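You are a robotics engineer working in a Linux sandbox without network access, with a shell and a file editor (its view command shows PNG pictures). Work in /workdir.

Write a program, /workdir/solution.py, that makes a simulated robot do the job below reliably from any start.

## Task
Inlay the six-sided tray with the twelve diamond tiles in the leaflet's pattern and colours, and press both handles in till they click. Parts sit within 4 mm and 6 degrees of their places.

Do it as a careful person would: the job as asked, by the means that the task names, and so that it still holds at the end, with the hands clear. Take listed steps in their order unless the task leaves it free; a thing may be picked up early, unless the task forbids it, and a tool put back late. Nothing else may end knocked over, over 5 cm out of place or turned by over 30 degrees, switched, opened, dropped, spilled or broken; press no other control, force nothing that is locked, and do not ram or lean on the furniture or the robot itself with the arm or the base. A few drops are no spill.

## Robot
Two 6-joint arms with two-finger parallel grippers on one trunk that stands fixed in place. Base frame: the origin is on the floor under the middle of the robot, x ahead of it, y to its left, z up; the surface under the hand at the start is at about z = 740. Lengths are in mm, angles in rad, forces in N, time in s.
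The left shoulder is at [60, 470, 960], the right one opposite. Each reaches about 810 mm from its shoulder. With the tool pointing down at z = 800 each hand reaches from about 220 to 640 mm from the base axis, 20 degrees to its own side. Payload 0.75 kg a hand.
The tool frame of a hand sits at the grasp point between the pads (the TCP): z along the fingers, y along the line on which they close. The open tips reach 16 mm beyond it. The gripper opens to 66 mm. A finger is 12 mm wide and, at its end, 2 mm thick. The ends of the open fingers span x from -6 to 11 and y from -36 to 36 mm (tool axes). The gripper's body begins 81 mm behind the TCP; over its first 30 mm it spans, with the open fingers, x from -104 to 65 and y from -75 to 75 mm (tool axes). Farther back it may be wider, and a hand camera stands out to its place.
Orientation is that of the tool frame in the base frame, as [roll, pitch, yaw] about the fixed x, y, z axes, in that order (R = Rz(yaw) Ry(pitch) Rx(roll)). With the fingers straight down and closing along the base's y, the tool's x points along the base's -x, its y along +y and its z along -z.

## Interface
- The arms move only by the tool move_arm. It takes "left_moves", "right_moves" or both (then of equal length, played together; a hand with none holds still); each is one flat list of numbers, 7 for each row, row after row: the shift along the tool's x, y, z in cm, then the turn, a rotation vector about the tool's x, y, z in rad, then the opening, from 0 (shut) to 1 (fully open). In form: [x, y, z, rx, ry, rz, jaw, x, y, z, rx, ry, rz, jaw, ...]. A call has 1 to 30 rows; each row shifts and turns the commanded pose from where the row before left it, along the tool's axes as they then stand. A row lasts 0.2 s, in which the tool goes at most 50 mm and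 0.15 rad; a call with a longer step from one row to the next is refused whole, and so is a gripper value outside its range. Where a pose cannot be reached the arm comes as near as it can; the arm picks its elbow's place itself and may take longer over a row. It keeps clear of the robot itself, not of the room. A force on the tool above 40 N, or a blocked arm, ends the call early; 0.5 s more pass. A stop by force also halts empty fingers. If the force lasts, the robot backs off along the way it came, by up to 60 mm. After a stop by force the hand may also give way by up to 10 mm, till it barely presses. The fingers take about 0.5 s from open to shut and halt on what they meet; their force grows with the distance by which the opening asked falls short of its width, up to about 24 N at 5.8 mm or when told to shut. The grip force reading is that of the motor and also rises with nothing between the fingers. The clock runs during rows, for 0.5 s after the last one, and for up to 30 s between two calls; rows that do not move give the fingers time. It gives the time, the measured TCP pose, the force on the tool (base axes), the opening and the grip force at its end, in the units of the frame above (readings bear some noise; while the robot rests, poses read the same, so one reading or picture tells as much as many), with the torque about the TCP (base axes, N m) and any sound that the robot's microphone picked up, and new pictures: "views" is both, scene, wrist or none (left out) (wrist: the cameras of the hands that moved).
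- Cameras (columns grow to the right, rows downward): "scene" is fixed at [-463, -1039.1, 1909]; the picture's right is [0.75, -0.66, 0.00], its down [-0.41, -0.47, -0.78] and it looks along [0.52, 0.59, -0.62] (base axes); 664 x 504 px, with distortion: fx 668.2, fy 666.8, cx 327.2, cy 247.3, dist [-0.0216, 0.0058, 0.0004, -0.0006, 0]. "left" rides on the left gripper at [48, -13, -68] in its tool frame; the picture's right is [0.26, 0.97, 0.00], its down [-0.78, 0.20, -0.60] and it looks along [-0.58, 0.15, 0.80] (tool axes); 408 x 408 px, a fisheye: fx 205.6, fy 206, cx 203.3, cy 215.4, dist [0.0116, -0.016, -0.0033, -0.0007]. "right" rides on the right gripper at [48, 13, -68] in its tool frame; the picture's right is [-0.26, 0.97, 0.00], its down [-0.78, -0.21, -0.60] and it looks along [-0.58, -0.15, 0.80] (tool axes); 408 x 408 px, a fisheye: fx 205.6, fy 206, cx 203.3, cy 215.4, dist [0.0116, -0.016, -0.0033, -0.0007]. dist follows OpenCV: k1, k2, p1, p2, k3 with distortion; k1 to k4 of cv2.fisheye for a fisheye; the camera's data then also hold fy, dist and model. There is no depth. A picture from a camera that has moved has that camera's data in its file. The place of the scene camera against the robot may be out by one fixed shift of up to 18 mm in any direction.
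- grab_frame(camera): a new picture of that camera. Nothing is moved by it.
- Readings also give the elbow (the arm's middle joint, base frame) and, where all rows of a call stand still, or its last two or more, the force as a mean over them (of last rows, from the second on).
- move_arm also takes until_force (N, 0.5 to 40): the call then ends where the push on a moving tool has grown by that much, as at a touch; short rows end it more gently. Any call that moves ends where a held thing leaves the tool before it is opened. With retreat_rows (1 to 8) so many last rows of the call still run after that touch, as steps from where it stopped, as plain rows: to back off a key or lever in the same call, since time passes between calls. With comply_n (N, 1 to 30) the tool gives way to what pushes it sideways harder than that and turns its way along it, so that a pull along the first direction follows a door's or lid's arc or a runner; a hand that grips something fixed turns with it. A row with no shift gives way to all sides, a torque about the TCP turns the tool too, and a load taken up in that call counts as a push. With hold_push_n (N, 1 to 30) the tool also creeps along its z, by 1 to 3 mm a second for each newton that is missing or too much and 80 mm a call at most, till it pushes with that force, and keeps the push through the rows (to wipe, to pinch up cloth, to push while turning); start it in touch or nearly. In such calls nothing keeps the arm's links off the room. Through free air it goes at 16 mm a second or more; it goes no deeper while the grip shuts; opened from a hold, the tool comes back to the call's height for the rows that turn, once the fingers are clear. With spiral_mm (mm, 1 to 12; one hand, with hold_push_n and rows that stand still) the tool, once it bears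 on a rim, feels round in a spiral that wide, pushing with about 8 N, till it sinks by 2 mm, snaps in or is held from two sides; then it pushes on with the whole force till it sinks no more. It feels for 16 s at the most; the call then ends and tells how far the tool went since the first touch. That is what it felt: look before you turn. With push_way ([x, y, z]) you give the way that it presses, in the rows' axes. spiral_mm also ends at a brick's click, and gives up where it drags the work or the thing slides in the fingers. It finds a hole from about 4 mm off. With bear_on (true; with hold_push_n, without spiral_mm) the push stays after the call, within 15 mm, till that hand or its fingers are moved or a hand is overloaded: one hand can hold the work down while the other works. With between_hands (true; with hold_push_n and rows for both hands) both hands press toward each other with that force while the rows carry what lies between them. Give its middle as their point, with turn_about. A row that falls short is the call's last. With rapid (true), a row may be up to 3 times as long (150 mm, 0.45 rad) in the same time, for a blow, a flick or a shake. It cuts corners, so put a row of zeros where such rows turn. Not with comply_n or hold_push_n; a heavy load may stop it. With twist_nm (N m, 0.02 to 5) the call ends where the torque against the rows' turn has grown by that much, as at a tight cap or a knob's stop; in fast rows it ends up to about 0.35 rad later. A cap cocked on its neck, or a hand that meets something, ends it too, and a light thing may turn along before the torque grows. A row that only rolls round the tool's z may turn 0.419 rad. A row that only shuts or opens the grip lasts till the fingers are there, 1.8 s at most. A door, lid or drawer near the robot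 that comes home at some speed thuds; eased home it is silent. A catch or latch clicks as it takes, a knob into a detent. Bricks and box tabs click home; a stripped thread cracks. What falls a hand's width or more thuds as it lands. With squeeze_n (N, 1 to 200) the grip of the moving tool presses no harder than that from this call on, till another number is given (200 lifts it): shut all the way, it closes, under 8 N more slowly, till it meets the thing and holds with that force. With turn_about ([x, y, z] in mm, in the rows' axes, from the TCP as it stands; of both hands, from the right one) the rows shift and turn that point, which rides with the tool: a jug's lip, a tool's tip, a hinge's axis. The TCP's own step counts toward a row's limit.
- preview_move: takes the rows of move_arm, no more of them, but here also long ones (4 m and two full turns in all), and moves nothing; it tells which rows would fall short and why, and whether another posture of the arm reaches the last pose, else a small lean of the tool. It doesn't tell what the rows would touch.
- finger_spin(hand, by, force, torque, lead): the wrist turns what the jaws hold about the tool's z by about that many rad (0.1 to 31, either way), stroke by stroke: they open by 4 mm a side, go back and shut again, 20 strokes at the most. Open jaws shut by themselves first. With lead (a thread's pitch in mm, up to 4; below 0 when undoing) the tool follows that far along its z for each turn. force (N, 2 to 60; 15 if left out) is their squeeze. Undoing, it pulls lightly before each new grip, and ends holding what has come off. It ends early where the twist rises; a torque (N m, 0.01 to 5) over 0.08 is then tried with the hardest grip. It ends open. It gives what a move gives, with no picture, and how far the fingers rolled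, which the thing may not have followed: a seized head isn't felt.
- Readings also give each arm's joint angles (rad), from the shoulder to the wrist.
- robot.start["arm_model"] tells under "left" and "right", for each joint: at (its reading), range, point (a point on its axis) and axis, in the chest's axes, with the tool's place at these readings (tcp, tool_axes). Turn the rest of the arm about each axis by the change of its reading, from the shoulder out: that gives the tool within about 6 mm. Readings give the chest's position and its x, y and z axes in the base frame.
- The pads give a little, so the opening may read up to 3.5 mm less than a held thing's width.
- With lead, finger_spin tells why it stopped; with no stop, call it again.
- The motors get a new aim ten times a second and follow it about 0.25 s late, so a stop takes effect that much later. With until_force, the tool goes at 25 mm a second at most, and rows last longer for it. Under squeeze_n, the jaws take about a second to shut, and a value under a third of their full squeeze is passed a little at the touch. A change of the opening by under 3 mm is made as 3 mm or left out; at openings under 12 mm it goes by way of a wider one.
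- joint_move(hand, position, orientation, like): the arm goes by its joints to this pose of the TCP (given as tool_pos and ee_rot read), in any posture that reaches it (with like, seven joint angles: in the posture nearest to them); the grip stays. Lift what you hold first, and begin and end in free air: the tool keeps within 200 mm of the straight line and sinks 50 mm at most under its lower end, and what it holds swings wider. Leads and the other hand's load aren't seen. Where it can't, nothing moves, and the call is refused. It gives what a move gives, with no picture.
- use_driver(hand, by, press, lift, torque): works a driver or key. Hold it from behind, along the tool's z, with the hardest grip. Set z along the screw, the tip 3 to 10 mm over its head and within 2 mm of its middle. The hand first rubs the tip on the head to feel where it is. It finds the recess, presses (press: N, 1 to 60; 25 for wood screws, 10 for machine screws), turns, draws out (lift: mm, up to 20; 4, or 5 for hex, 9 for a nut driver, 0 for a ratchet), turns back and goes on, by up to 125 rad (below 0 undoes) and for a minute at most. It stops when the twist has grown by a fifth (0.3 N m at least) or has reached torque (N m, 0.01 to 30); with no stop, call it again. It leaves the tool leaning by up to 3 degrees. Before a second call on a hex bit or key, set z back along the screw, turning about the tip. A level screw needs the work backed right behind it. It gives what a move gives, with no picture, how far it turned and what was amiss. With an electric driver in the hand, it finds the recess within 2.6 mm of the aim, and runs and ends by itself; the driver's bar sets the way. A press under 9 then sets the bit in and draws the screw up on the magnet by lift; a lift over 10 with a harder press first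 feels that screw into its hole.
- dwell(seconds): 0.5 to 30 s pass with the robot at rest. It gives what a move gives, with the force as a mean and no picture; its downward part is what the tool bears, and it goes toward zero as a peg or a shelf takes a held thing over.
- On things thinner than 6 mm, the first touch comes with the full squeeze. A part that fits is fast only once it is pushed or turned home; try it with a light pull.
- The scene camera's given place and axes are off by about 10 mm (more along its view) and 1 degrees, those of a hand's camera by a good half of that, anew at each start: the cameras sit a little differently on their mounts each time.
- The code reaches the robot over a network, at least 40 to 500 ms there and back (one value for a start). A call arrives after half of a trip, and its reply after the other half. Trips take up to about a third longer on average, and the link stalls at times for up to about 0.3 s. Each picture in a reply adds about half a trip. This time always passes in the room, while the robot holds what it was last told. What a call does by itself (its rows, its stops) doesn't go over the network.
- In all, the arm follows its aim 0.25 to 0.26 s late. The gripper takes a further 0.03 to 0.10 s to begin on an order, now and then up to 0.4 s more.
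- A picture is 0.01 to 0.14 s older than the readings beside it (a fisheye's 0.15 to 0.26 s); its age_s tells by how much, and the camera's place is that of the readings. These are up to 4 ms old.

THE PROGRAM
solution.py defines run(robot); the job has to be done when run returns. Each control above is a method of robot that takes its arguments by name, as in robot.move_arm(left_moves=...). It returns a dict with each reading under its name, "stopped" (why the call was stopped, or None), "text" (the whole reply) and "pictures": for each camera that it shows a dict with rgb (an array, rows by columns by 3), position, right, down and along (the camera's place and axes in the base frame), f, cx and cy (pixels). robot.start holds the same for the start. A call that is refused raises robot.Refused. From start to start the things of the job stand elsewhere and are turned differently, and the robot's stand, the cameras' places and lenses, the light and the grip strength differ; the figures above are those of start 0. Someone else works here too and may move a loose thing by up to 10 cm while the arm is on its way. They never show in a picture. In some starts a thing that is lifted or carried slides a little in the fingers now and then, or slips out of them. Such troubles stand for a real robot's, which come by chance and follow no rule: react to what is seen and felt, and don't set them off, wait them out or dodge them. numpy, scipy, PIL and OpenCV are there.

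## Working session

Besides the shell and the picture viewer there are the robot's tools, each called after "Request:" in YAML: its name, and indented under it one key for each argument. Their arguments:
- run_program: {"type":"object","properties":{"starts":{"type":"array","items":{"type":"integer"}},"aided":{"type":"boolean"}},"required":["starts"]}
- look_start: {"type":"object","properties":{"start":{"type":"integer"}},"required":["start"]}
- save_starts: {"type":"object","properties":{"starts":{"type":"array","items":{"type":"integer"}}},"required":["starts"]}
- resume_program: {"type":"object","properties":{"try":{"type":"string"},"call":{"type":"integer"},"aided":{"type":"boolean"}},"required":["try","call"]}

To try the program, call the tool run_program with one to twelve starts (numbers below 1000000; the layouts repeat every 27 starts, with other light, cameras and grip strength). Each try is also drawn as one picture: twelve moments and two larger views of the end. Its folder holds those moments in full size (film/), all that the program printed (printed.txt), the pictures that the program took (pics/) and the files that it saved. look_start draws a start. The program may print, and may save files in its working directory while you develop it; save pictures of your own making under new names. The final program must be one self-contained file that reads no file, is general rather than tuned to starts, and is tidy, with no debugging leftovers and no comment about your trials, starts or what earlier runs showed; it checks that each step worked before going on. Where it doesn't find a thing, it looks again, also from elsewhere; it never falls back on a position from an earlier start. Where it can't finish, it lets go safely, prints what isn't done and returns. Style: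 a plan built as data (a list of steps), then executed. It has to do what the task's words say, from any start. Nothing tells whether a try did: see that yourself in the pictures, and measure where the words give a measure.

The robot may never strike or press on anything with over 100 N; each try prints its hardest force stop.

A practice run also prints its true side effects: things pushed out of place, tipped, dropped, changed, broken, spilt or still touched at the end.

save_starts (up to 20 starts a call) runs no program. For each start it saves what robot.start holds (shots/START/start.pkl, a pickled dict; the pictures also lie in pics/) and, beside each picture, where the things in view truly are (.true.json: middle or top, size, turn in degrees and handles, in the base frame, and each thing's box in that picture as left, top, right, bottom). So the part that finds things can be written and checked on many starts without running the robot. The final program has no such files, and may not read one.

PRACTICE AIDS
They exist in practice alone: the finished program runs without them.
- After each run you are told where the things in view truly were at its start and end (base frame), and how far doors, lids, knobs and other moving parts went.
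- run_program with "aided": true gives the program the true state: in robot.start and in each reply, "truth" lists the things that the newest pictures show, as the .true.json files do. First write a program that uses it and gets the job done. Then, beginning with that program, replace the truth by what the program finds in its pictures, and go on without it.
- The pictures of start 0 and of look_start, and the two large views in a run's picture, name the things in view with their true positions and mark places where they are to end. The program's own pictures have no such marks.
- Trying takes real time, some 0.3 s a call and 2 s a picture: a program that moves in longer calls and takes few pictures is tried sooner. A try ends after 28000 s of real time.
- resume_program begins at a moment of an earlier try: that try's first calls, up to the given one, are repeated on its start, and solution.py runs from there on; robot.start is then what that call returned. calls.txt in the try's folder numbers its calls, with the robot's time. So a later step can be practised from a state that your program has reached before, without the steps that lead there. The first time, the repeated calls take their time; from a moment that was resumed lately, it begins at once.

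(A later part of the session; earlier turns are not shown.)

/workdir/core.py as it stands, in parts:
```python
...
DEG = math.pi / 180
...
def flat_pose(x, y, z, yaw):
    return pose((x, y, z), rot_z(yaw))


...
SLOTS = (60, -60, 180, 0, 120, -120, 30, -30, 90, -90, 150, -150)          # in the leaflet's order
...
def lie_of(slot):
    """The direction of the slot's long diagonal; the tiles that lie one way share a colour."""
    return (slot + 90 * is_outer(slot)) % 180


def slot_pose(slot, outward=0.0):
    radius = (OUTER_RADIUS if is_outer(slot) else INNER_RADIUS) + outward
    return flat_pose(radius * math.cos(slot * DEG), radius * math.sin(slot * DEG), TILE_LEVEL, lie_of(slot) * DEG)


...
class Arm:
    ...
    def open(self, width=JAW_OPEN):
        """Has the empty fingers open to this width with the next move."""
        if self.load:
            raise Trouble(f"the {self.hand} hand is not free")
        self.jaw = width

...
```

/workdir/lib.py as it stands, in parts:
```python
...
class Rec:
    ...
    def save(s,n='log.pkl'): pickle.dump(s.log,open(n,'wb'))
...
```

Request:
run_program:
  starts: [248,249,250,252,253,254,255,256,257,258,259,260]

```text
start 248: the program ran to its end; ended at 1333 s after 606 calls; force stops 0; side effects: none; picture: runs/054_start248/film.png
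truly, at the start (base frame, mm): cream diamond tile middle [378.0, 234.0, 761.0], turned 169.0 degrees; cream diamond tile middle [583.0, -227.0, 761.0], turned 80.0 degrees; cream diamond tile middle [498.0, 327.0, 761.0], turned -88.0 degrees; cream diamond tile middle [498.0, -377.0, 761.0], turned -93.0 degrees; green diamond tile middle [488.0, -257.0, 761.0], turned -95.0 degrees; green diamond tile middle [576.0, 207.0, 761.0], turned -88.0 degrees; green diamond tile middle [604.0, -435.0, 761.0], turned 153.0 degrees; green diamond tile middle [362.0, 378.0, 761.0], turned -109.0 degrees; blue diamond tile middle [586.0, 327.0, 761.0], turned -88.0 degrees; blue diamond tile middle [400.0, -257.0, 761.0], turned -93.0 degrees; blue diamond tile middle [488.0, 207.0, 761.0], turned -86.0 degrees; blue diamond tile middle [394.0, -392.0, 761.0], turned -45.0 degrees; brass handle middle [731.0, 290.0, 747.0], turned -179.0 degrees; brass handle middle [692.0, -284.0, 762.0], turned -139.0 degrees; six-sided tray middle [545.0, -25.0, 765.0], turned -90.0 degrees; inlay carrying board middle [525.0, -25.0, 753.0], turned -90.0 degrees
truly, at the end (base frame, mm): cream diamond tile middle [549.0, -72.0, 769.0], turned -90.0 degrees; cream diamond tile middle [632.0, -24.0, 769.0], turned 90.0 degrees; cream diamond tile middle [549.0, 25.0, 769.0], turned 90.0 degrees; cream diamond tile middle [466.0, -23.0, 769.0], turned 90.0 degrees; green diamond tile middle [590.0, -97.0, 769.0], turned 30.0 degrees; green diamond tile middle [508.0, 49.0, 769.0], turned 30.0 degrees; green diamond tile middle [591.0, 1.0, 769.0], turned -150.0 degrees; green diamond tile middle [508.0, -48.0, 769.0], turned 30.0 degrees; blue diamond tile middle [508.0, 1.0, 769.0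], turned 150.0 degrees; blue diamond tile middle [507.0, -96.0, 769.0], turned -30.0 degrees; blue diamond tile middle [590.0, 50.0, 769.0], turned 150.0 degrees; blue diamond tile middle [590.0, -47.0, 769.0], turned 150.0 degrees; brass handle middle [551.0, 101.0, 789.0], turned 90.0 degrees; brass handle middle [550.0, -148.0, 789.0], turned -90.0 degrees
Done.

start 249: the program ran to its end; ended at 1116 s after 544 calls; force stops 0; side effects: none; picture: runs/054_start249/film.png
truly, at the start (base frame, mm): cream diamond tile middle [323.0, 179.0, 761.0], turned 96.0 degrees; cream diamond tile middle [415.0, -364.0, 761.0], turned 3.0 degrees; cream diamond tile middle [455.0, 353.0, 761.0], turned -104.0 degrees; cream diamond tile middle [456.0, -461.0, 760.0], turned -94.0 degrees; green diamond tile middle [438.0, -257.0, 761.0], turned -95.0 degrees; green diamond tile middle [526.0, 207.0, 761.0], turned -88.0 degrees; green diamond tile middle [578.0, -460.0, 759.0], turned 124.0 degrees; green diamond tile middle [327.0, 302.0, 761.0], turned 152.0 degrees; blue diamond tile middle [536.0, 327.0, 761.0], turned -88.0 degrees; blue diamond tile middle [328.0, -243.0, 761.0], turned -140.0 degrees; blue diamond tile middle [438.0, 207.0, 761.0], turned -86.0 degrees; blue diamond tile middle [348.0, -464.0, 758.0], turned -117.0 degrees; brass handle middle [711.0, 374.0, 747.0], turned -12.0 degrees; brass handle middle [619.0, -269.0, 762.0], turned -78.0 degrees; six-sided tray middle [495.0, -25.0, 765.0], turned -90.0 degrees; inlay carrying board middle [475.0, -25.0, 753.0], turned -90.0 degrees
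truly, at the end (base frame, mm): cream diamond tile middle [496.0, -75.0, 769.0], turned 90.0 degrees; cream diamond tile middle [579.0, -26.0, 769.0], turned -90.0 degrees; cream diamond tile middle [496.0, 23.0, 769.0], turned 90.0 degrees; cream diamond tile middle [410.0, -26.0, 769.0], turned 90.0 degrees; green diamond tile middle [537.0, -99.0, 769.0], turned 30.0 degrees; green diamond tile middle [452.0, 47.0, 769.0], turned 30.0 degrees; green diamond tile middle [537.0, -3.0, 769.0], turned -150.0 degrees; green diamond tile middle [452.0, -50.0, 769.0], turned -149.0 degrees; blue diamond tile middle [453.0, -1.0, 769.0], turned 150.0 degrees; blue diamond tile middle [454.0, -99.0, 769.0], turned -30.0 degrees; blue diamond tile middle [537.0, 47.0, 769.0], turned -30.0 degrees; blue diamond tile middle [537.0, -51.0, 769.0], turned 150.0 degrees; brass handle middle [494.0, 99.0, 789.0], turned -90.0 degrees; brass handle middle [495.0, -150.0, 789.0], turned -90.0 degrees
Done.

start 250: the program ran to its end; ended at 1395 s after 639 calls; force stops 0; side effects: none; picture: runs/054_start250/film.png
truly, at the start (base frame, mm): cream diamond tile middle [300.0, 357.0, 761.0], turned -86.0 degrees; cream diamond tile middle [502.0, -91.0, 761.0], turned 16.0 degrees; cream diamond tile middle [398.0, 477.0, 761.0], turned -88.0 degrees; cream diamond tile middle [488.0, -310.0, 759.0], turned 161.0 degrees; green diamond tile middle [388.0, -107.0, 761.0], turned -95.0 degrees; green diamond tile middle [497.0, 335.0, 761.0], turned -54.0 degrees; green diamond tile middle [479.0, -201.0, 761.0], turned 90.0 degrees; green diamond tile middle [273.0, 485.0, 761.0], turned -106.0 degrees; blue diamond tile middle [530.0, 565.0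, 757.0], turned 3.0 degrees; blue diamond tile middle [300.0, -107.0, 761.0], turned -93.0 degrees; blue diamond tile middle [388.0, 357.0, 761.0], turned -86.0 degrees; blue diamond tile middle [315.0, -309.0, 760.0], turned 162.0 degrees; brass handle middle [594.0, 388.0, 762.0], turned 151.0 degrees; brass handle middle [616.0, -241.0, 754.0], turned -7.0 degrees; six-sided tray middle [445.0, 125.0, 765.0], turned -90.0 degrees; inlay carrying board middle [425.0, 125.0, 753.0], turned -90.0 degrees
truly, at the end (base frame, mm): cream diamond tile middle [530.0, 125.0, 769.0], turned 90.0 degrees; cream diamond tile middle [447.0, 77.0, 769.0], turned 90.0 degrees; cream diamond tile middle [361.0, 125.0, 769.0], turned -90.0 degrees; cream diamond tile middle [445.0, 175.0, 769.0], turned 91.0 degrees; green diamond tile middle [489.0, 150.0, 769.0], turned -149.0 degrees; green diamond tile middle [489.0, 53.0, 769.0], turned 30.0 degrees; green diamond tile middle [404.0, 100.0, 769.0], turned 30.0 degrees; green diamond tile middle [403.0, 198.0, 769.0], turned -149.0 degrees; blue diamond tile middle [405.0, 52.0, 769.0], turned -30.0 degrees; blue diamond tile middle [489.0, 101.0, 769.0], turned -29.0 degrees; blue diamond tile middle [488.0, 199.0, 769.0], turned 150.0 degrees; blue diamond tile middle [403.0, 150.0, 769.0], turned 151.0 degrees; brass handle middle [445.0, 250.0, 789.0], turned 91.0 degrees; brass handle middle [447.0, 1.0, 789.0], turned -90.0 degrees; six-sided tray middle [446.0, 125.0, 765.0], turned -89.0 degrees; inlay carrying board middle [425.0, 125.0, 753.0], turned -90.0 degrees
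press the left handle in: the handle has turned too far in the fingers
Done.

start 252: the program ran to its end; ended at 1388 s after 657 calls; force stops 0; side effects: none; picture: runs/054_start252/film.png
truly, at the start (base frame, mm): cream diamond tile middle [309.0, 265.0, 761.0], turned -69.0 degrees; cream diamond tile middle [540.0, -144.0, 761.0], turned 153.0 degrees; cream diamond tile middle [448.0, 427.0, 761.0], turned -88.0 degrees; cream diamond tile middle [448.0, -277.0, 761.0], turned -93.0 degrees; green diamond tile middle [438.0, -157.0, 761.0], turned -95.0 degrees; green diamond tile middle [526.0, 307.0, 761.0], turned -88.0 degrees; green diamond tile middle [536.0, -277.0, 761.0], turned -93.0 degrees; green diamond tile middle [324.0, 468.0, 761.0], turned 33.0 degrees; blue diamond tile middle [550.0, 470.0, 761.0], turned -25.0 degrees; blue diamond tile middle [350.0, -157.0, 761.0], turned -93.0 degrees; blue diamond tile middle [438.0, 307.0, 761.0], turned -86.0 degrees; blue diamond tile middle [355.0, -326.0, 761.0], turned -112.0 degrees; brass handle middle [621.0, 323.0, 762.0], turned -87.0 degrees; brass handle middle [631.0, -300.0, 762.0], turned -40.0 degrees; six-sided tray middle [495.0, 75.0, 765.0], turned -90.0 degrees; inlay carrying board middle [475.0, 75.0, 753.0], turned -90.0 degrees
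truly, at the end (base frame, mm): cream diamond tile middle [580.0, 76.0, 769.0], turned 91.0 degrees; cream diamond tile middle [497.0, 27.0, 769.0], turned 91.0 degrees; cream diamond tile middle [411.0, 75.0, 769.0], turned 91.0 degrees; cream diamond tile middle [495.0, 125.0, 769.0], turned 91.0 degrees; green diamond tile middle [539.0, 3.0, 769.0], turned -149.0 degrees; green diamond tile middle [452.0, 148.0, 769.0], turned -149.0 degrees; green diamond tile middle [453.0, 50.0, 769.0], turned 31.0 degrees; green diamond tile middle [538.0, 100.0, 769.0], turned -150.0 degrees; blue diamond tile middle [537.0, 149.0, 769.0], turned -29.0 degrees; blue diamond tile middle [538.0, 52.0, 769.0], turned -29.0 degrees; blue diamond tile middle [454.0, 1.0, 769.0], turned -29.0 degrees; blue diamond tile middle [454.0, 100.0, 769.0], turned 151.0 degrees; brass handle middle [494.0, 200.0, 789.0], turned 91.0 degrees; brass handle middle [497.0, -49.0, 789.0], turned -89.0 degrees
lay the tile at 0 degrees: a cream tile has gone from its place
press the right handle in: the handle has turned too far in the fingers
Done.

start 253: the program ran to its end; ended at 1222 s after 521 calls; force stops 0; side effects: none; picture: runs/054_start253/film.png
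truly, at the start (base frame, mm): cream diamond tile middle [316.0, 170.0, 761.0], turned -81.0 degrees; cream diamond tile middle [526.0, -257.0, 761.0], turned -95.0 degrees; cream diamond tile middle [448.0, 327.0, 761.0], turned -88.0 degrees; cream diamond tile middle [457.0, -419.0, 761.0], turned -83.0 degrees; green diamond tile middle [438.0, -257.0, 761.0], turned -95.0 degrees; green diamond tile middle [601.0, 199.0, 761.0], turned 177.0 degrees; green diamond tile middle [536.0, -377.0, 761.0], turned -93.0 degrees; green diamond tile middle [342.0, 295.0, 761.0], turned 12.0 degrees; blue diamond tile middle [542.0, 347.0, 761.0], turned -85.0 degrees; blue diamond tile middle [340.0, -215.0, 761.0], turned 16.0 degrees; blue diamond tile middle [312.0, 46.0, 761.0], turned -80.0 degrees; blue diamond tile middle [326.0, -400.0, 761.0], turned -155.0 degrees; brass handle middle [654.0, 350.0, 755.0], turned -58.0 degrees; brass handle middle [610.0, -355.0, 781.0], turned 0.0 degrees; six-sided tray middle [495.0, -25.0, 765.0], turned -90.0 degrees; inlay carrying board middle [475.0, -25.0, 753.0], turned -90.0 degrees
truly, at the end (base frame, mm): cream diamond tile middle [495.0, -74.0, 769.0], turned -91.0 degrees; cream diamond tile middle [579.0, -27.0, 769.0], turned -91.0 degrees; cream diamond tile middle [495.0, 24.0, 769.0], turned -91.0 degrees; cream diamond tile middle [410.0, -24.0, 769.0], turned 89.0 degrees; green diamond tile middle [536.0, -99.0, 769.0], turned 29.0 degrees; green diamond tile middle [452.0, -48.0, 769.0], turned -151.0 degrees; green diamond tile middle [537.0, -2.0, 769.0], turned 30.0 degrees; green diamond tile middle [453.0, 48.0, 769.0], turned 29.0 degrees; blue diamond tile middle [538.0, 47.0, 769.0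], turned 149.0 degrees; blue diamond tile middle [452.0, -98.0, 769.0], turned 149.0 degrees; blue diamond tile middle [453.0, 1.0, 769.0], turned -31.0 degrees; blue diamond tile middle [537.0, -51.0, 769.0], turned -30.0 degrees; brass handle middle [496.0, 99.0, 789.0], turned 90.0 degrees; brass handle middle [493.0, -150.0, 789.0], turned 89.0 degrees
Done.

start 254: the program ran to its end; ended at 1146 s after 567 calls; force stops 0; side effects: none; picture: runs/054_start254/film.png
truly, at the start (base frame, mm): cream diamond tile middle [350.0, 307.0, 761.0], turned -86.0 degrees; cream diamond tile middle [547.0, -132.0, 761.0], turned 101.0 degrees; cream diamond tile middle [450.0, 453.0, 761.0], turned 81.0 degrees; cream diamond tile middle [448.0, -277.0, 761.0], turned -93.0 degrees; green diamond tile middle [438.0, -157.0, 761.0], turned -95.0 degrees; green diamond tile middle [541.0, 278.0, 761.0], turned -102.0 degrees; green diamond tile middle [527.0, -291.0, 761.0], turned 100.0 degrees; green diamond tile middle [360.0, 427.0, 761.0], turned -86.0 degrees; blue diamond tile middle [559.0, 462.0, 761.0], turned -102.0 degrees; blue diamond tile middle [314.0, -156.0, 761.0], turned -52.0 degrees; blue diamond tile middle [438.0, 307.0, 761.0], turned -86.0 degrees; blue diamond tile middle [332.0, -322.0, 761.0], turned -70.0 degrees; brass handle middle [680.0, 374.0, 747.0], turned -177.0 degrees; brass handle middle [661.0, -283.0, 753.0], turned 0.0 degrees; six-sided tray middle [495.0, 75.0, 765.0], turned -90.0 degrees; inlay carrying board middle [475.0, 75.0, 753.0], turned -90.0 degrees
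truly, at the end (base frame, mm): cream diamond tile middle [581.0, 76.0, 769.0], turned 90.0 degrees; cream diamond tile middle [497.0, 26.0, 769.0], turned 90.0 degrees; cream diamond tile middle [412.0, 75.0, 769.0], turned 90.0 degrees; cream diamond tile middle [496.0, 125.0, 769.0], turned 90.0 degrees; green diamond tile middle [454.0, 52.0, 769.0], turned -150.0 degrees; green diamond tile middle [454.0, 149.0, 769.0], turned -150.0 degrees; green diamond tile middle [539.0, 2.0, 769.0], turned -150.0 degrees; green diamond tile middle [539.0, 100.0, 769.0], turned 30.0 degrees; blue diamond tile middle [538.0, 149.0, 769.0], turned 150.0 degrees; blue diamond tile middle [539.0, 52.0, 769.0], turned -30.0 degrees; blue diamond tile middle [454.0, 2.0, 769.0], turned -30.0 degrees; blue diamond tile middle [454.0, 100.0, 769.0], turned 151.0 degrees; brass handle middle [496.0, 200.0, 789.0], turned 90.0 degrees; brass handle middle [496.0, -49.0, 789.0], turned -90.0 degrees
lay the tile at 180 degrees: a move was stopped: stopped in row 15 (left hand): the held thing left the tool; the commanded pose is now the measured one
Done.

start 255: the program ran to its end; ended at 1099 s after 509 calls; force stops 0; side effects: none; picture: runs/054_start255/film.png
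truly, at the start (base frame, mm): cream diamond tile middle [326.0, 369.0, 761.0], turned -71.0 degrees; cream diamond tile middle [526.0, -157.0, 761.0], turned -95.0 degrees; cream diamond tile middle [455.0, 469.0, 761.0], turned -100.0 degrees; cream diamond tile middle [452.0, -342.0, 761.0], turned 88.0 degrees; green diamond tile middle [438.0, -157.0, 761.0], turned -95.0 degrees; green diamond tile middle [526.0, 307.0, 761.0], turned -88.0 degrees; green diamond tile middle [536.0, -277.0, 761.0], turned -93.0 degrees; green diamond tile middle [343.0, 495.0, 761.0], turned -155.0 degrees; blue diamond tile middle [549.0, 423.0, 761.0], turned 116.0 degrees; blue diamond tile middle [309.0, -149.0, 761.0], turned 59.0 degrees; blue diamond tile middle [438.0, 307.0, 761.0], turned -86.0 degrees; blue diamond tile middle [363.0, -340.0, 761.0], turned -76.0 degrees; brass handle middle [656.0, 398.0, 756.0], turned 0.0 degrees; brass handle middle [637.0, -209.0, 778.0], turned 3.0 degrees; six-sided tray middle [495.0, 75.0, 765.0], turned -90.0 degrees; inlay carrying board middle [475.0, 75.0, 753.0], turned -90.0 degrees
truly, at the end (base frame, mm): cream diamond tile middle [580.0, 75.0, 769.0], turned 90.0 degrees; cream diamond tile middle [497.0, 26.0, 769.0], turned -90.0 degrees; cream diamond tile middle [410.0, 75.0, 769.0], turned 90.0 degrees; cream diamond tile middle [496.0, 124.0, 769.0], turned -89.0 degrees; green diamond tile middle [538.0, 2.0, 769.0], turned -150.0 degrees; green diamond tile middle [452.0, 148.0, 769.0], turned -150.0 degrees; green diamond tile middle [453.0, 50.0, 769.0], turned 30.0 degrees; green diamond tile middle [538.0, 99.0, 769.0], turned 31.0 degrees; blue diamond tile middle [537.0, 148.0, 769.0], turned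 150.0 degrees; blue diamond tile middle [538.0, 51.0, 769.0], turned 150.0 degrees; blue diamond tile middle [453.0, 1.0, 769.0], turned -30.0 degrees; blue diamond tile middle [454.0, 100.0, 769.0], turned 151.0 degrees; brass handle middle [495.0, 199.0, 789.0], turned 90.0 degrees; brass handle middle [495.0, -50.0, 789.0], turned 90.0 degrees
Done.

start 256: the program ran to its end; ended at 1238 s after 576 calls; force stops 0; side effects: none; picture: runs/054_start256/film.png
truly, at the start (base frame, mm): cream diamond tile middle [350.0, 307.0, 761.0], turned -86.0 degrees; cream diamond tile middle [558.0, -193.0, 761.0], turned -105.0 degrees; cream diamond tile middle [448.0, 427.0, 761.0], turned -88.0 degrees; cream diamond tile middle [448.0, -277.0, 761.0], turned -93.0 degrees; green diamond tile middle [438.0, -157.0, 761.0], turned -95.0 degrees; green diamond tile middle [541.0, 336.0, 761.0], turned -85.0 degrees; green diamond tile middle [543.0, -357.0, 761.0], turned 97.0 degrees; green diamond tile middle [328.0, 483.0, 761.0], turned -114.0 degrees; blue diamond tile middle [560.0, 489.0, 761.0], turned 89.0 degrees; blue diamond tile middle [350.0, -157.0, 761.0], turned -93.0 degrees; blue diamond tile middle [438.0, 307.0, 761.0], turned -86.0 degrees; blue diamond tile middle [360.0, -277.0, 761.0], turned -95.0 degrees; brass handle middle [659.0, 374.0, 757.0], turned 0.0 degrees; brass handle middle [713.0, -263.0, 747.0], turned 7.0 degrees; six-sided tray middle [495.0, 75.0, 765.0], turned -90.0 degrees; inlay carrying board middle [475.0, 75.0, 753.0], turned -90.0 degrees
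truly, at the end (base frame, mm): cream diamond tile middle [580.0, 75.0, 769.0], turned 89.0 degrees; cream diamond tile middle [496.0, 26.0, 769.0], turned -90.0 degrees; cream diamond tile middle [411.0, 76.0, 769.0], turned 89.0 degrees; cream diamond tile middle [497.0, 125.0, 769.0], turned -90.0 degrees; green diamond tile middle [538.0, 2.0, 769.0], turned -151.0 degrees; green diamond tile middle [455.0, 149.0, 769.0], turned -151.0 degrees; green diamond tile middle [454.0, 52.0, 769.0], turned -150.0 degrees; green diamond tile middle [538.0, 100.0, 769.0], turned 30.0 degrees; blue diamond tile middle [453.0, 2.0, 769.0], turned -31.0 degrees; blue diamond tile middle [538.0, 50.0, 769.0], turned -30.0 degrees; blue diamond tile middle [539.0, 148.0, 769.0], turned -30.0 degrees; blue diamond tile middle [455.0, 101.0, 769.0], turned -31.0 degrees; brass handle middle [497.0, 200.0, 789.0], turned 90.0 degrees; brass handle middle [495.0, -49.0, 789.0], turned 90.0 degrees
press the left handle in: the handle has turned too far in the fingers
Done.

start 257: the program ran to its end; ended at 1404 s after 616 calls; force stops 0; side effects: none; picture: runs/054_start257/film.png
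truly, at the start (base frame, mm): cream diamond tile middle [307.0, 197.0, 761.0], turned -57.0 degrees; cream diamond tile middle [526.0, -257.0, 761.0], turned -95.0 degrees; cream diamond tile middle [448.0, 327.0, 761.0], turned -88.0 degrees; cream diamond tile middle [448.0, -377.0, 761.0], turned -93.0 degrees; green diamond tile middle [438.0, -257.0, 761.0], turned -95.0 degrees; green diamond tile middle [526.0, 207.0, 761.0], turned -88.0 degrees; green diamond tile middle [536.0, -377.0, 761.0], turned -93.0 degrees; green diamond tile middle [341.0, 325.0, 761.0], turned 174.0 degrees; blue diamond tile middle [536.0, 327.0, 761.0], turned -88.0 degrees; blue diamond tile middle [350.0, -257.0, 761.0], turned -93.0 degrees; blue diamond tile middle [438.0, 207.0, 761.0], turned -86.0 degrees; blue diamond tile middle [349.0, -464.0, 758.0], turned 38.0 degrees; brass handle middle [679.0, 383.0, 747.0], turned 176.0 degrees; brass handle middle [658.0, -317.0, 758.0], turned 7.0 degrees; six-sided tray middle [495.0, -25.0, 765.0], turned -90.0 degrees; inlay carrying board middle [475.0, -25.0, 753.0], turned -90.0 degrees
truly, at the end (base frame, mm): cream diamond tile middle [497.0, -73.0, 769.0], turned 89.0 degrees; cream diamond tile middle [581.0, -26.0, 769.0], turned -91.0 degrees; cream diamond tile middle [498.0, 24.0, 769.0], turned 89.0 degrees; cream diamond tile middle [411.0, -23.0, 769.0], turned 89.0 degrees; green diamond tile middle [537.0, -99.0, 769.0], turned 29.0 degrees; green diamond tile middle [455.0, 49.0, 769.0], turned 29.0 degrees; green diamond tile middle [539.0, -1.0, 769.0], turned 30.0 degrees; green diamond tile middle [453.0, -49.0, 769.0], turned -151.0 degrees; blue diamond tile middle [454.0, 0.0, 769.0],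 turned 149.0 degrees; blue diamond tile middle [453.0, -98.0, 769.0], turned -31.0 degrees; blue diamond tile middle [539.0, 48.0, 769.0], turned -31.0 degrees; blue diamond tile middle [539.0, -49.0, 769.0], turned 149.0 degrees; brass handle middle [498.0, 99.0, 789.0], turned 89.0 degrees; brass handle middle [494.0, -149.0, 789.0], turned -91.0 degrees
press the left handle in: a move was stopped: stopped in row 16 (left hand): the held thing left the tool; the commanded pose is now the measured one
Done.

start 258: the program ran to its end; ended at 1312 s after 638 calls; force stops 0; side effects: none; picture: runs/054_start258/film.png
truly, at the start (base frame, mm): cream diamond tile middle [350.0, 307.0, 761.0], turned -86.0 degrees; cream diamond tile middle [460.0, -371.0, 755.0], turned -177.0 degrees; cream diamond tile middle [441.0, 465.0, 761.0], turned -96.0 degrees; cream diamond tile middle [306.0, -180.0, 761.0], turned 118.0 degrees; green diamond tile middle [438.0, -157.0, 761.0], turned -95.0 degrees; green diamond tile middle [526.0, 290.0, 761.0], turned 109.0 degrees; green diamond tile middle [580.0, -342.0, 761.0], turned -27.0 degrees; green diamond tile middle [330.0, 421.0, 761.0], turned 84.0 degrees; blue diamond tile middle [534.0, 500.0, 761.0], turned -62.0 degrees; blue diamond tile middle [557.0, -172.0, 761.0], turned -87.0 degrees; blue diamond tile middle [438.0, 307.0, 761.0], turned -86.0 degrees; blue diamond tile middle [330.0, -321.0, 761.0], turned 48.0 degrees; brass handle middle [667.0, 372.0, 754.0], turned -3.0 degrees; brass handle middle [645.0, -212.0, 758.0], turned -68.0 degrees; six-sided tray middle [495.0, 75.0, 765.0], turned -90.0 degrees; inlay carrying board middle [475.0, 75.0, 753.0], turned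 -90.0 degrees
truly, at the end (base frame, mm): cream diamond tile middle [578.0, 75.0, 769.0], turned 89.0 degrees; cream diamond tile middle [494.0, 26.0, 769.0], turned 89.0 degrees; cream diamond tile middle [409.0, 76.0, 769.0], turned 90.0 degrees; cream diamond tile middle [495.0, 125.0, 769.0], turned 90.0 degrees; green diamond tile middle [536.0, 3.0, 769.0], turned -150.0 degrees; green diamond tile middle [453.0, 149.0, 769.0], turned -151.0 degrees; green diamond tile middle [453.0, 51.0, 769.0], turned 30.0 degrees; green diamond tile middle [537.0, 100.0, 769.0], turned -151.0 degrees; blue diamond tile middle [537.0, 149.0, 769.0], turned 150.0 degrees; blue diamond tile middle [452.0, 100.0, 769.0], turned -30.0 degrees; blue diamond tile middle [451.0, 3.0, 769.0], turned -30.0 degrees; blue diamond tile middle [536.0, 52.0, 769.0], turned 149.0 degrees; brass handle middle [494.0, 200.0, 789.0], turned 90.0 degrees; brass handle middle [493.0, -49.0, 789.0], turned -90.0 degrees
Done.

start 259: the program ran to its end; ended at 1137 s after 575 calls; force stops 0; side effects: none; picture: runs/054_start259/film.png
truly, at the start (base frame, mm): cream diamond tile middle [350.0, 307.0, 761.0], turned -86.0 degrees; cream diamond tile middle [561.0, -110.0, 761.0], turned -173.0 degrees; cream diamond tile middle [448.0, 427.0, 761.0], turned -88.0 degrees; cream diamond tile middle [448.0, -277.0, 761.0], turned -93.0 degrees; green diamond tile middle [438.0, -157.0, 761.0], turned -95.0 degrees; green diamond tile middle [312.0, 185.0, 761.0], turned 79.0 degrees; green diamond tile middle [536.0, -277.0, 761.0], turned -93.0 degrees; green diamond tile middle [309.0, 431.0, 761.0], turned 56.0 degrees; blue diamond tile middle [646.0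, 494.0, 761.0], turned -138.0 degrees; blue diamond tile middle [350.0, -157.0, 761.0], turned -93.0 degrees; blue diamond tile middle [447.0, 305.0, 761.0], turned 169.0 degrees; blue diamond tile middle [360.0, -277.0, 761.0], turned -95.0 degrees; brass handle middle [677.0, 372.0, 747.0], turned 179.0 degrees; brass handle middle [436.0, -367.0, 753.0], turned -91.0 degrees; six-sided tray middle [495.0, 75.0, 765.0], turned -90.0 degrees; inlay carrying board middle [475.0, 75.0, 753.0], turned -90.0 degrees
truly, at the end (base frame, mm): cream diamond tile middle [579.0, 75.0, 769.0], turned 90.0 degrees; cream diamond tile middle [496.0, 27.0, 769.0], turned -90.0 degrees; cream diamond tile middle [410.0, 75.0, 769.0], turned 90.0 degrees; cream diamond tile middle [495.0, 124.0, 769.0], turned 90.0 degrees; green diamond tile middle [537.0, 1.0, 769.0], turned -150.0 degrees; green diamond tile middle [453.0, 148.0, 769.0], turned -150.0 degrees; green diamond tile middle [452.0, 50.0, 769.0], turned 30.0 degrees; green diamond tile middle [537.0, 99.0, 769.0], turned -150.0 degrees; blue diamond tile middle [452.0, 1.0, 769.0], turned 150.0 degrees; blue diamond tile middle [537.0, 51.0, 769.0], turned -30.0 degrees; blue diamond tile middle [537.0, 148.0, 769.0], turned -30.0 degrees; blue diamond tile middle [453.0, 100.0, 769.0], turned -30.0 degrees; brass handle middle [494.0, 199.0, 789.0], turned 90.0 degrees; brass handle middle [494.0, -50.0, 789.0], turned -90.0 degrees
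Done.

start 260: the program ran to its end; ended at 1357 s after 657 calls; force stops 0; side effects: none; picture: runs/054_start260/film.png
truly, at the start (base frame, mm): cream diamond tile middle [310.0, 94.0, 761.0], turned -79.0 degrees; cream diamond tile middle [526.0, -307.0, 761.0], turned -95.0 degrees; cream diamond tile middle [448.0, 277.0, 761.0], turned -88.0 degrees; cream diamond tile middle [448.0, -427.0, 761.0], turned -93.0 degrees; green diamond tile middle [438.0, -307.0, 761.0], turned -95.0 degrees; green diamond tile middle [526.0, 157.0, 761.0], turned -88.0 degrees; green diamond tile middle [536.0, -427.0, 761.0], turned -93.0 degrees; green diamond tile middle [318.0, 219.0, 761.0], turned -101.0 degrees; blue diamond tile middle [536.0, 277.0, 761.0], turned -88.0 degrees; blue diamond tile middle [326.0, -296.0, 761.0], turned 45.0 degrees; blue diamond tile middle [428.0, 144.0, 761.0], turned 114.0 degrees; blue diamond tile middle [355.0, -491.0, 761.0], turned 77.0 degrees; brass handle middle [691.0, 207.0, 747.0], turned 171.0 degrees; brass handle middle [660.0, -369.0, 756.0], turned 8.0 degrees; six-sided tray middle [495.0, -75.0, 765.0], turned -90.0 degrees; inlay carrying board middle [475.0, -75.0, 753.0], turned -90.0 degrees
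truly, at the end (base frame, mm): cream diamond tile middle [497.0, -25.0, 769.0], turned -90.0 degrees; cream diamond tile middle [412.0, -73.0, 769.0], turned -90.0 degrees; cream diamond tile middle [496.0, -123.0, 769.0], turned 89.0 degrees; cream diamond tile middle [580.0, -75.0, 769.0], turned 90.0 degrees; green diamond tile middle [454.0, -1.0, 769.0], turned -150.0 degrees; green diamond tile middle [453.0, -98.0, 769.0], turned -152.0 degrees; green diamond tile middle [537.0, -147.0, 769.0], turned 30.0 degrees; green diamond tile middle [538.0, -50.0, 769.0], turned 30.0 degrees; blue diamond tile middle [453.0, -49.0, 769.0], turned 150.0 degrees; blue diamond tile middle [453.0, -147.0, 769.0], turned 150.0 degrees; blue diamond tile middle [539.0, -2.0, 769.0], turned 150.0 degrees; blue diamond tile middle [538.0, -98.0, 769.0], turned -32.0 degrees; brass handle middle [496.0, 50.0, 789.0], turned 90.0 degrees; brass handle middle [495.0, -199.0, 789.0], turned -90.0 degrees
lay the tile at -120 degrees: a move was stopped: stopped in row 19 (right hand): the held thing left the tool; the commanded pose is now the measured one
Done.
```

```bash
cd /workdir && ls runs/054_start248 runs/054_start248/film | head -40; ls runs/054_start248/pics | wc -l; grep -n "def slot_pose" -B12 -A14 core.py; grep -n "def lug_pose" -A5 core.py
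```

```text
runs/054_start248:
calls.txt
film
film.png
pics
printed.txt
solution.py

runs/054_start248/film:
00_0s.png
01_42s.png
02_102s.png
03_145s.png
04_207s.png
05_299s.png
06_460s.png
07_632s.png
08_784s.png
09_925s.png
10_1147s.png
11_1333s.png
308
396-COLOURS, LIES = ("blue", "green", "cream"), (30, 90, 150)
397-
398-
399-def is_outer(slot):
400-    return slot % 60 == 0
401-
402-
403-def lie_of(slot):
404-    """The direction of the slot's long diagonal; the tiles that lie one way share a colour."""
405-    return (slot + 90 * is_outer(slot)) % 180
406-
407-
408:def slot_pose(slot, outward=0.0):
409-    radius = (OUTER_RADIUS if is_outer(slot) else INNER_RADIUS) + outward
410-    return flat_pose(radius * math.cos(slot * DEG), radius * math.sin(slot * DEG), TILE_LEVEL, lie_of(slot) * DEG)
411-
412-
413-def on_floor(T):
414-    """Whether a tile with this pose in the tray lies flat on its floor."""
415-    return abs(T[2, 3] - TILE_LEVEL) < 3.5 and T[2, 2] > math.cos(5.5 * DEG)
416-
417-
418-def neighbours_of(slot):
419-    """The slots that share a side with this one; those of an inner slot begin with the two outer ones."""
420-    turns = (30,) if is_outer(slot) else (30, 60)
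421-    return [other for turn in turns for other in SLOTS if abs(wrap(other - slot, 360)) == turn]
422-
424:def lug_pose(side):
425-    """The place of a handle that is pressed home."""
426-    return pose((0, side * HOLE_Y, LUG_TOP + COLLAR_DEPTH))
427-
428-
429-# The leaflet's frame lies on the table under its middle, x away from the reader.
```

View /workdir/runs/054_start252/film.png

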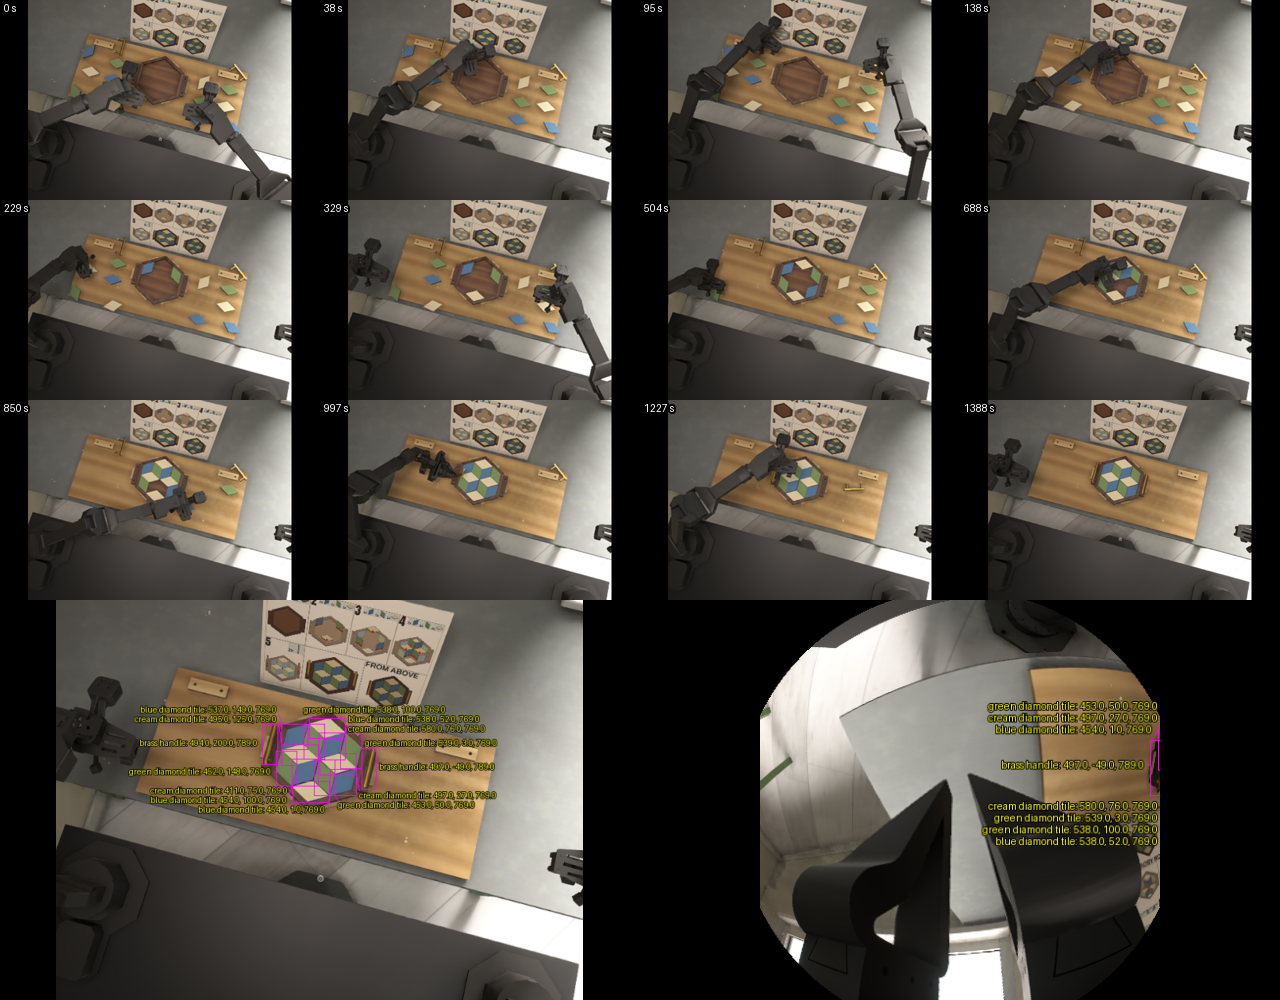

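```bash
cd /workdir && cat > chk.py <<'EOF'
import numpy as np, math, core
from core import *
# start: cream x4, green x4, blue x4 as (x, y, turn), then the two handles
E={
248:"549 -72 -90 632 -24 90 549 25 90 466 -23 90 590 -97 30 508 49 30 591 1 -150 508 -48 30 508 1 150 507 -96 -30 590 50 150 590 -47 150 551 101 90 550 -148 -90",
249:"496 -75 90 579 -26 -90 496 23 90 410 -26 90 537 -99 30 452 47 30 537 -3 -150 452 -50 -149 453 -1 150 454 -99 -30 537 47 -30 537 -51 150 494 99 -90 495 -150 -90",
250:"530 125 90 447 77 90 361 125 -90 445 175 91 489 150 -149 489 53 30 404 100 30 403 198 -149 405 52 -30 489 101 -29 488 199 150 403 150 151 445 250 91 447 1 -90",
252:"580 76 91 497 27 91 411 75 91 495 125 91 539 3 -149 452 148 -149 453 50 31 538 100 -150 537 149 -29 538 52 -29 454 1 -29 454 100 151 494 200 91 497 -49 -89",
253:"495 -74 -91 579 -27 -91 495 24 -91 410 -24 89 536 -99 29 452 -48 -151 537 -2 30 453 48 29 538 47 149 452 -98 149 453 1 -31 537 -51 -30 496 99 90 493 -150 89",
254:"581 76 90 497 26 90 412 75 90 496 125 90 454 52 -150 454 149 -150 539 2 -150 539 100 30 538 149 150 539 52 -30 454 2 -30 454 100 151 496 200 90 496 -49 -90",
255:"580 75 90 497 26 -90 410 75 90 496 124 -89 538 2 -150 452 148 -150 453 50 30 538 99 31 537 148 150 538 51 150 453 1 -30 454 100 151 495 199 90 495 -50 90",
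256:"580 75 89 496 26 -90 411 76 89 497 125 -90 538 2 -151 455 149 -151 454 52 -150 538 100 30 453 2 -31 538 50 -30 539 148 -30 455 101 -31 497 200 90 495 -49 90",
257:"497 -73 89 581 -26 -91 498 24 89 411 -23 89 537 -99 29 455 49 29 539 -1 30 453 -49 -151 454 0 149 453 -98 -31 539 48 -31 539 -49 149 498 99 89 494 -149 -91",
258:"578 75 89 494 26 89 409 76 90 495 125 90 536 3 -150 453 149 -151 453 51 30 537 100 -151 537 149 150 452 100 -30 451 3 -30 536 52 149 494 200 90 493 -49 -90",
259:"579 75 90 496 27 -90 410 75 90 495 124 90 537 1 -150 453 148 -150 452 50 30 537 99 -150 452 1 150 537 51 -30 537 148 -30 453 100 -30 494 199 90 494 -50 -90",
260:"497 -25 -90 412 -73 -90 496 -123 89 580 -75 90 454 -1 -150 453 -98 -152 537 -147 30 538 -50 30 453 -49 150 453 -147 150 539 -2 150 538 -98 -32 496 50 90 495 -199 -90"}
for s,t in E.items():
    a=np.array(t.split(),float).reshape(-1,3); h=a[12:]; c=h[:,:2].mean(0); d=h[0,:2]-h[1,:2]; yaw=math.atan2(d[1],d[0])-math.pi/2
    tray=flat_pose(c[0],c[1],0,yaw); used=set(); worst=[0,0]; lies=[]
    for x,y,r in a[:12]:
        k=min(SLOTS,key=lambda q:np.linalg.norm((tray@slot_pose(q))[:2,3]-[x,y])); used.add(k); lies.append(lie_of(k))
        worst=np.maximum(worst,[np.linalg.norm((tray@slot_pose(k))[:2,3]-[x,y]),abs((r-lie_of(k)-yaw/DEG+90)%180-90)])
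    print(s,len(used),'slots, worst mm/deg',worst.round(1),'lies',[set(lies[i:i+4]) for i in (0,4,8)],'handle gap',round(np.linalg.norm(d),1))
EOF
python chk.py
python - <<'EOF'
import glob
from PIL import Image
fs=[sorted(glob.glob(d+'/film/*'))[-1] for d in sorted(glob.glob('/workdir/runs/054_*'))]
ims=[Image.open(f).convert('RGB') for f in fs]; print(ims[0].size)
W,H=440,334
m=Image.new('RGB',(W*4,H*3))
for i,im in enumerate(ims): m.paste(im.resize((W,H),Image.LANCZOS),(i%4*W,i//4*H))
m.save('/workdir/v/ends054.png')
EOF
```

```text
248 12 slots, worst mm/deg [3.1 0.2] lies [{90}, {30}, {150}] handle gap 249.0
249 12 slots, worst mm/deg [2.1 0.8] lies [{90}, {30}, {150}] handle gap 249.0
250 12 slots, worst mm/deg [1.3 0.5] lies [{90}, {30}, {150}] handle gap 249.0
252 12 slots, worst mm/deg [1.2 0.7] lies [{90}, {30}, {150}] handle gap 249.0
253 12 slots, worst mm/deg [1.7 0.7] lies [{90}, {30}, {150}] handle gap 249.0
254 12 slots, worst mm/deg [1.2 1. ] lies [{90}, {30}, {150}] handle gap 249.0
255 12 slots, worst mm/deg [2. 1.] lies [{90}, {30}, {150}] handle gap 249.0
256 12 slots, worst mm/deg [1.3 0.5] lies [{90}, {30}, {150}] handle gap 249.0
257 12 slots, worst mm/deg [2.  0.9] lies [{90}, {30}, {150}] handle gap 248.0
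258 12 slots, worst mm/deg [1.9 0.8] lies [{90}, {30}, {150}] handle gap 249.0
259 12 slots, worst mm/deg [2.4 0. ] lies [{90}, {30}, {150}] handle gap 249.0
260 12 slots, worst mm/deg [1.5 1.8] lies [{90}, {30}, {150}] handle gap 249.0
(640, 400)
```

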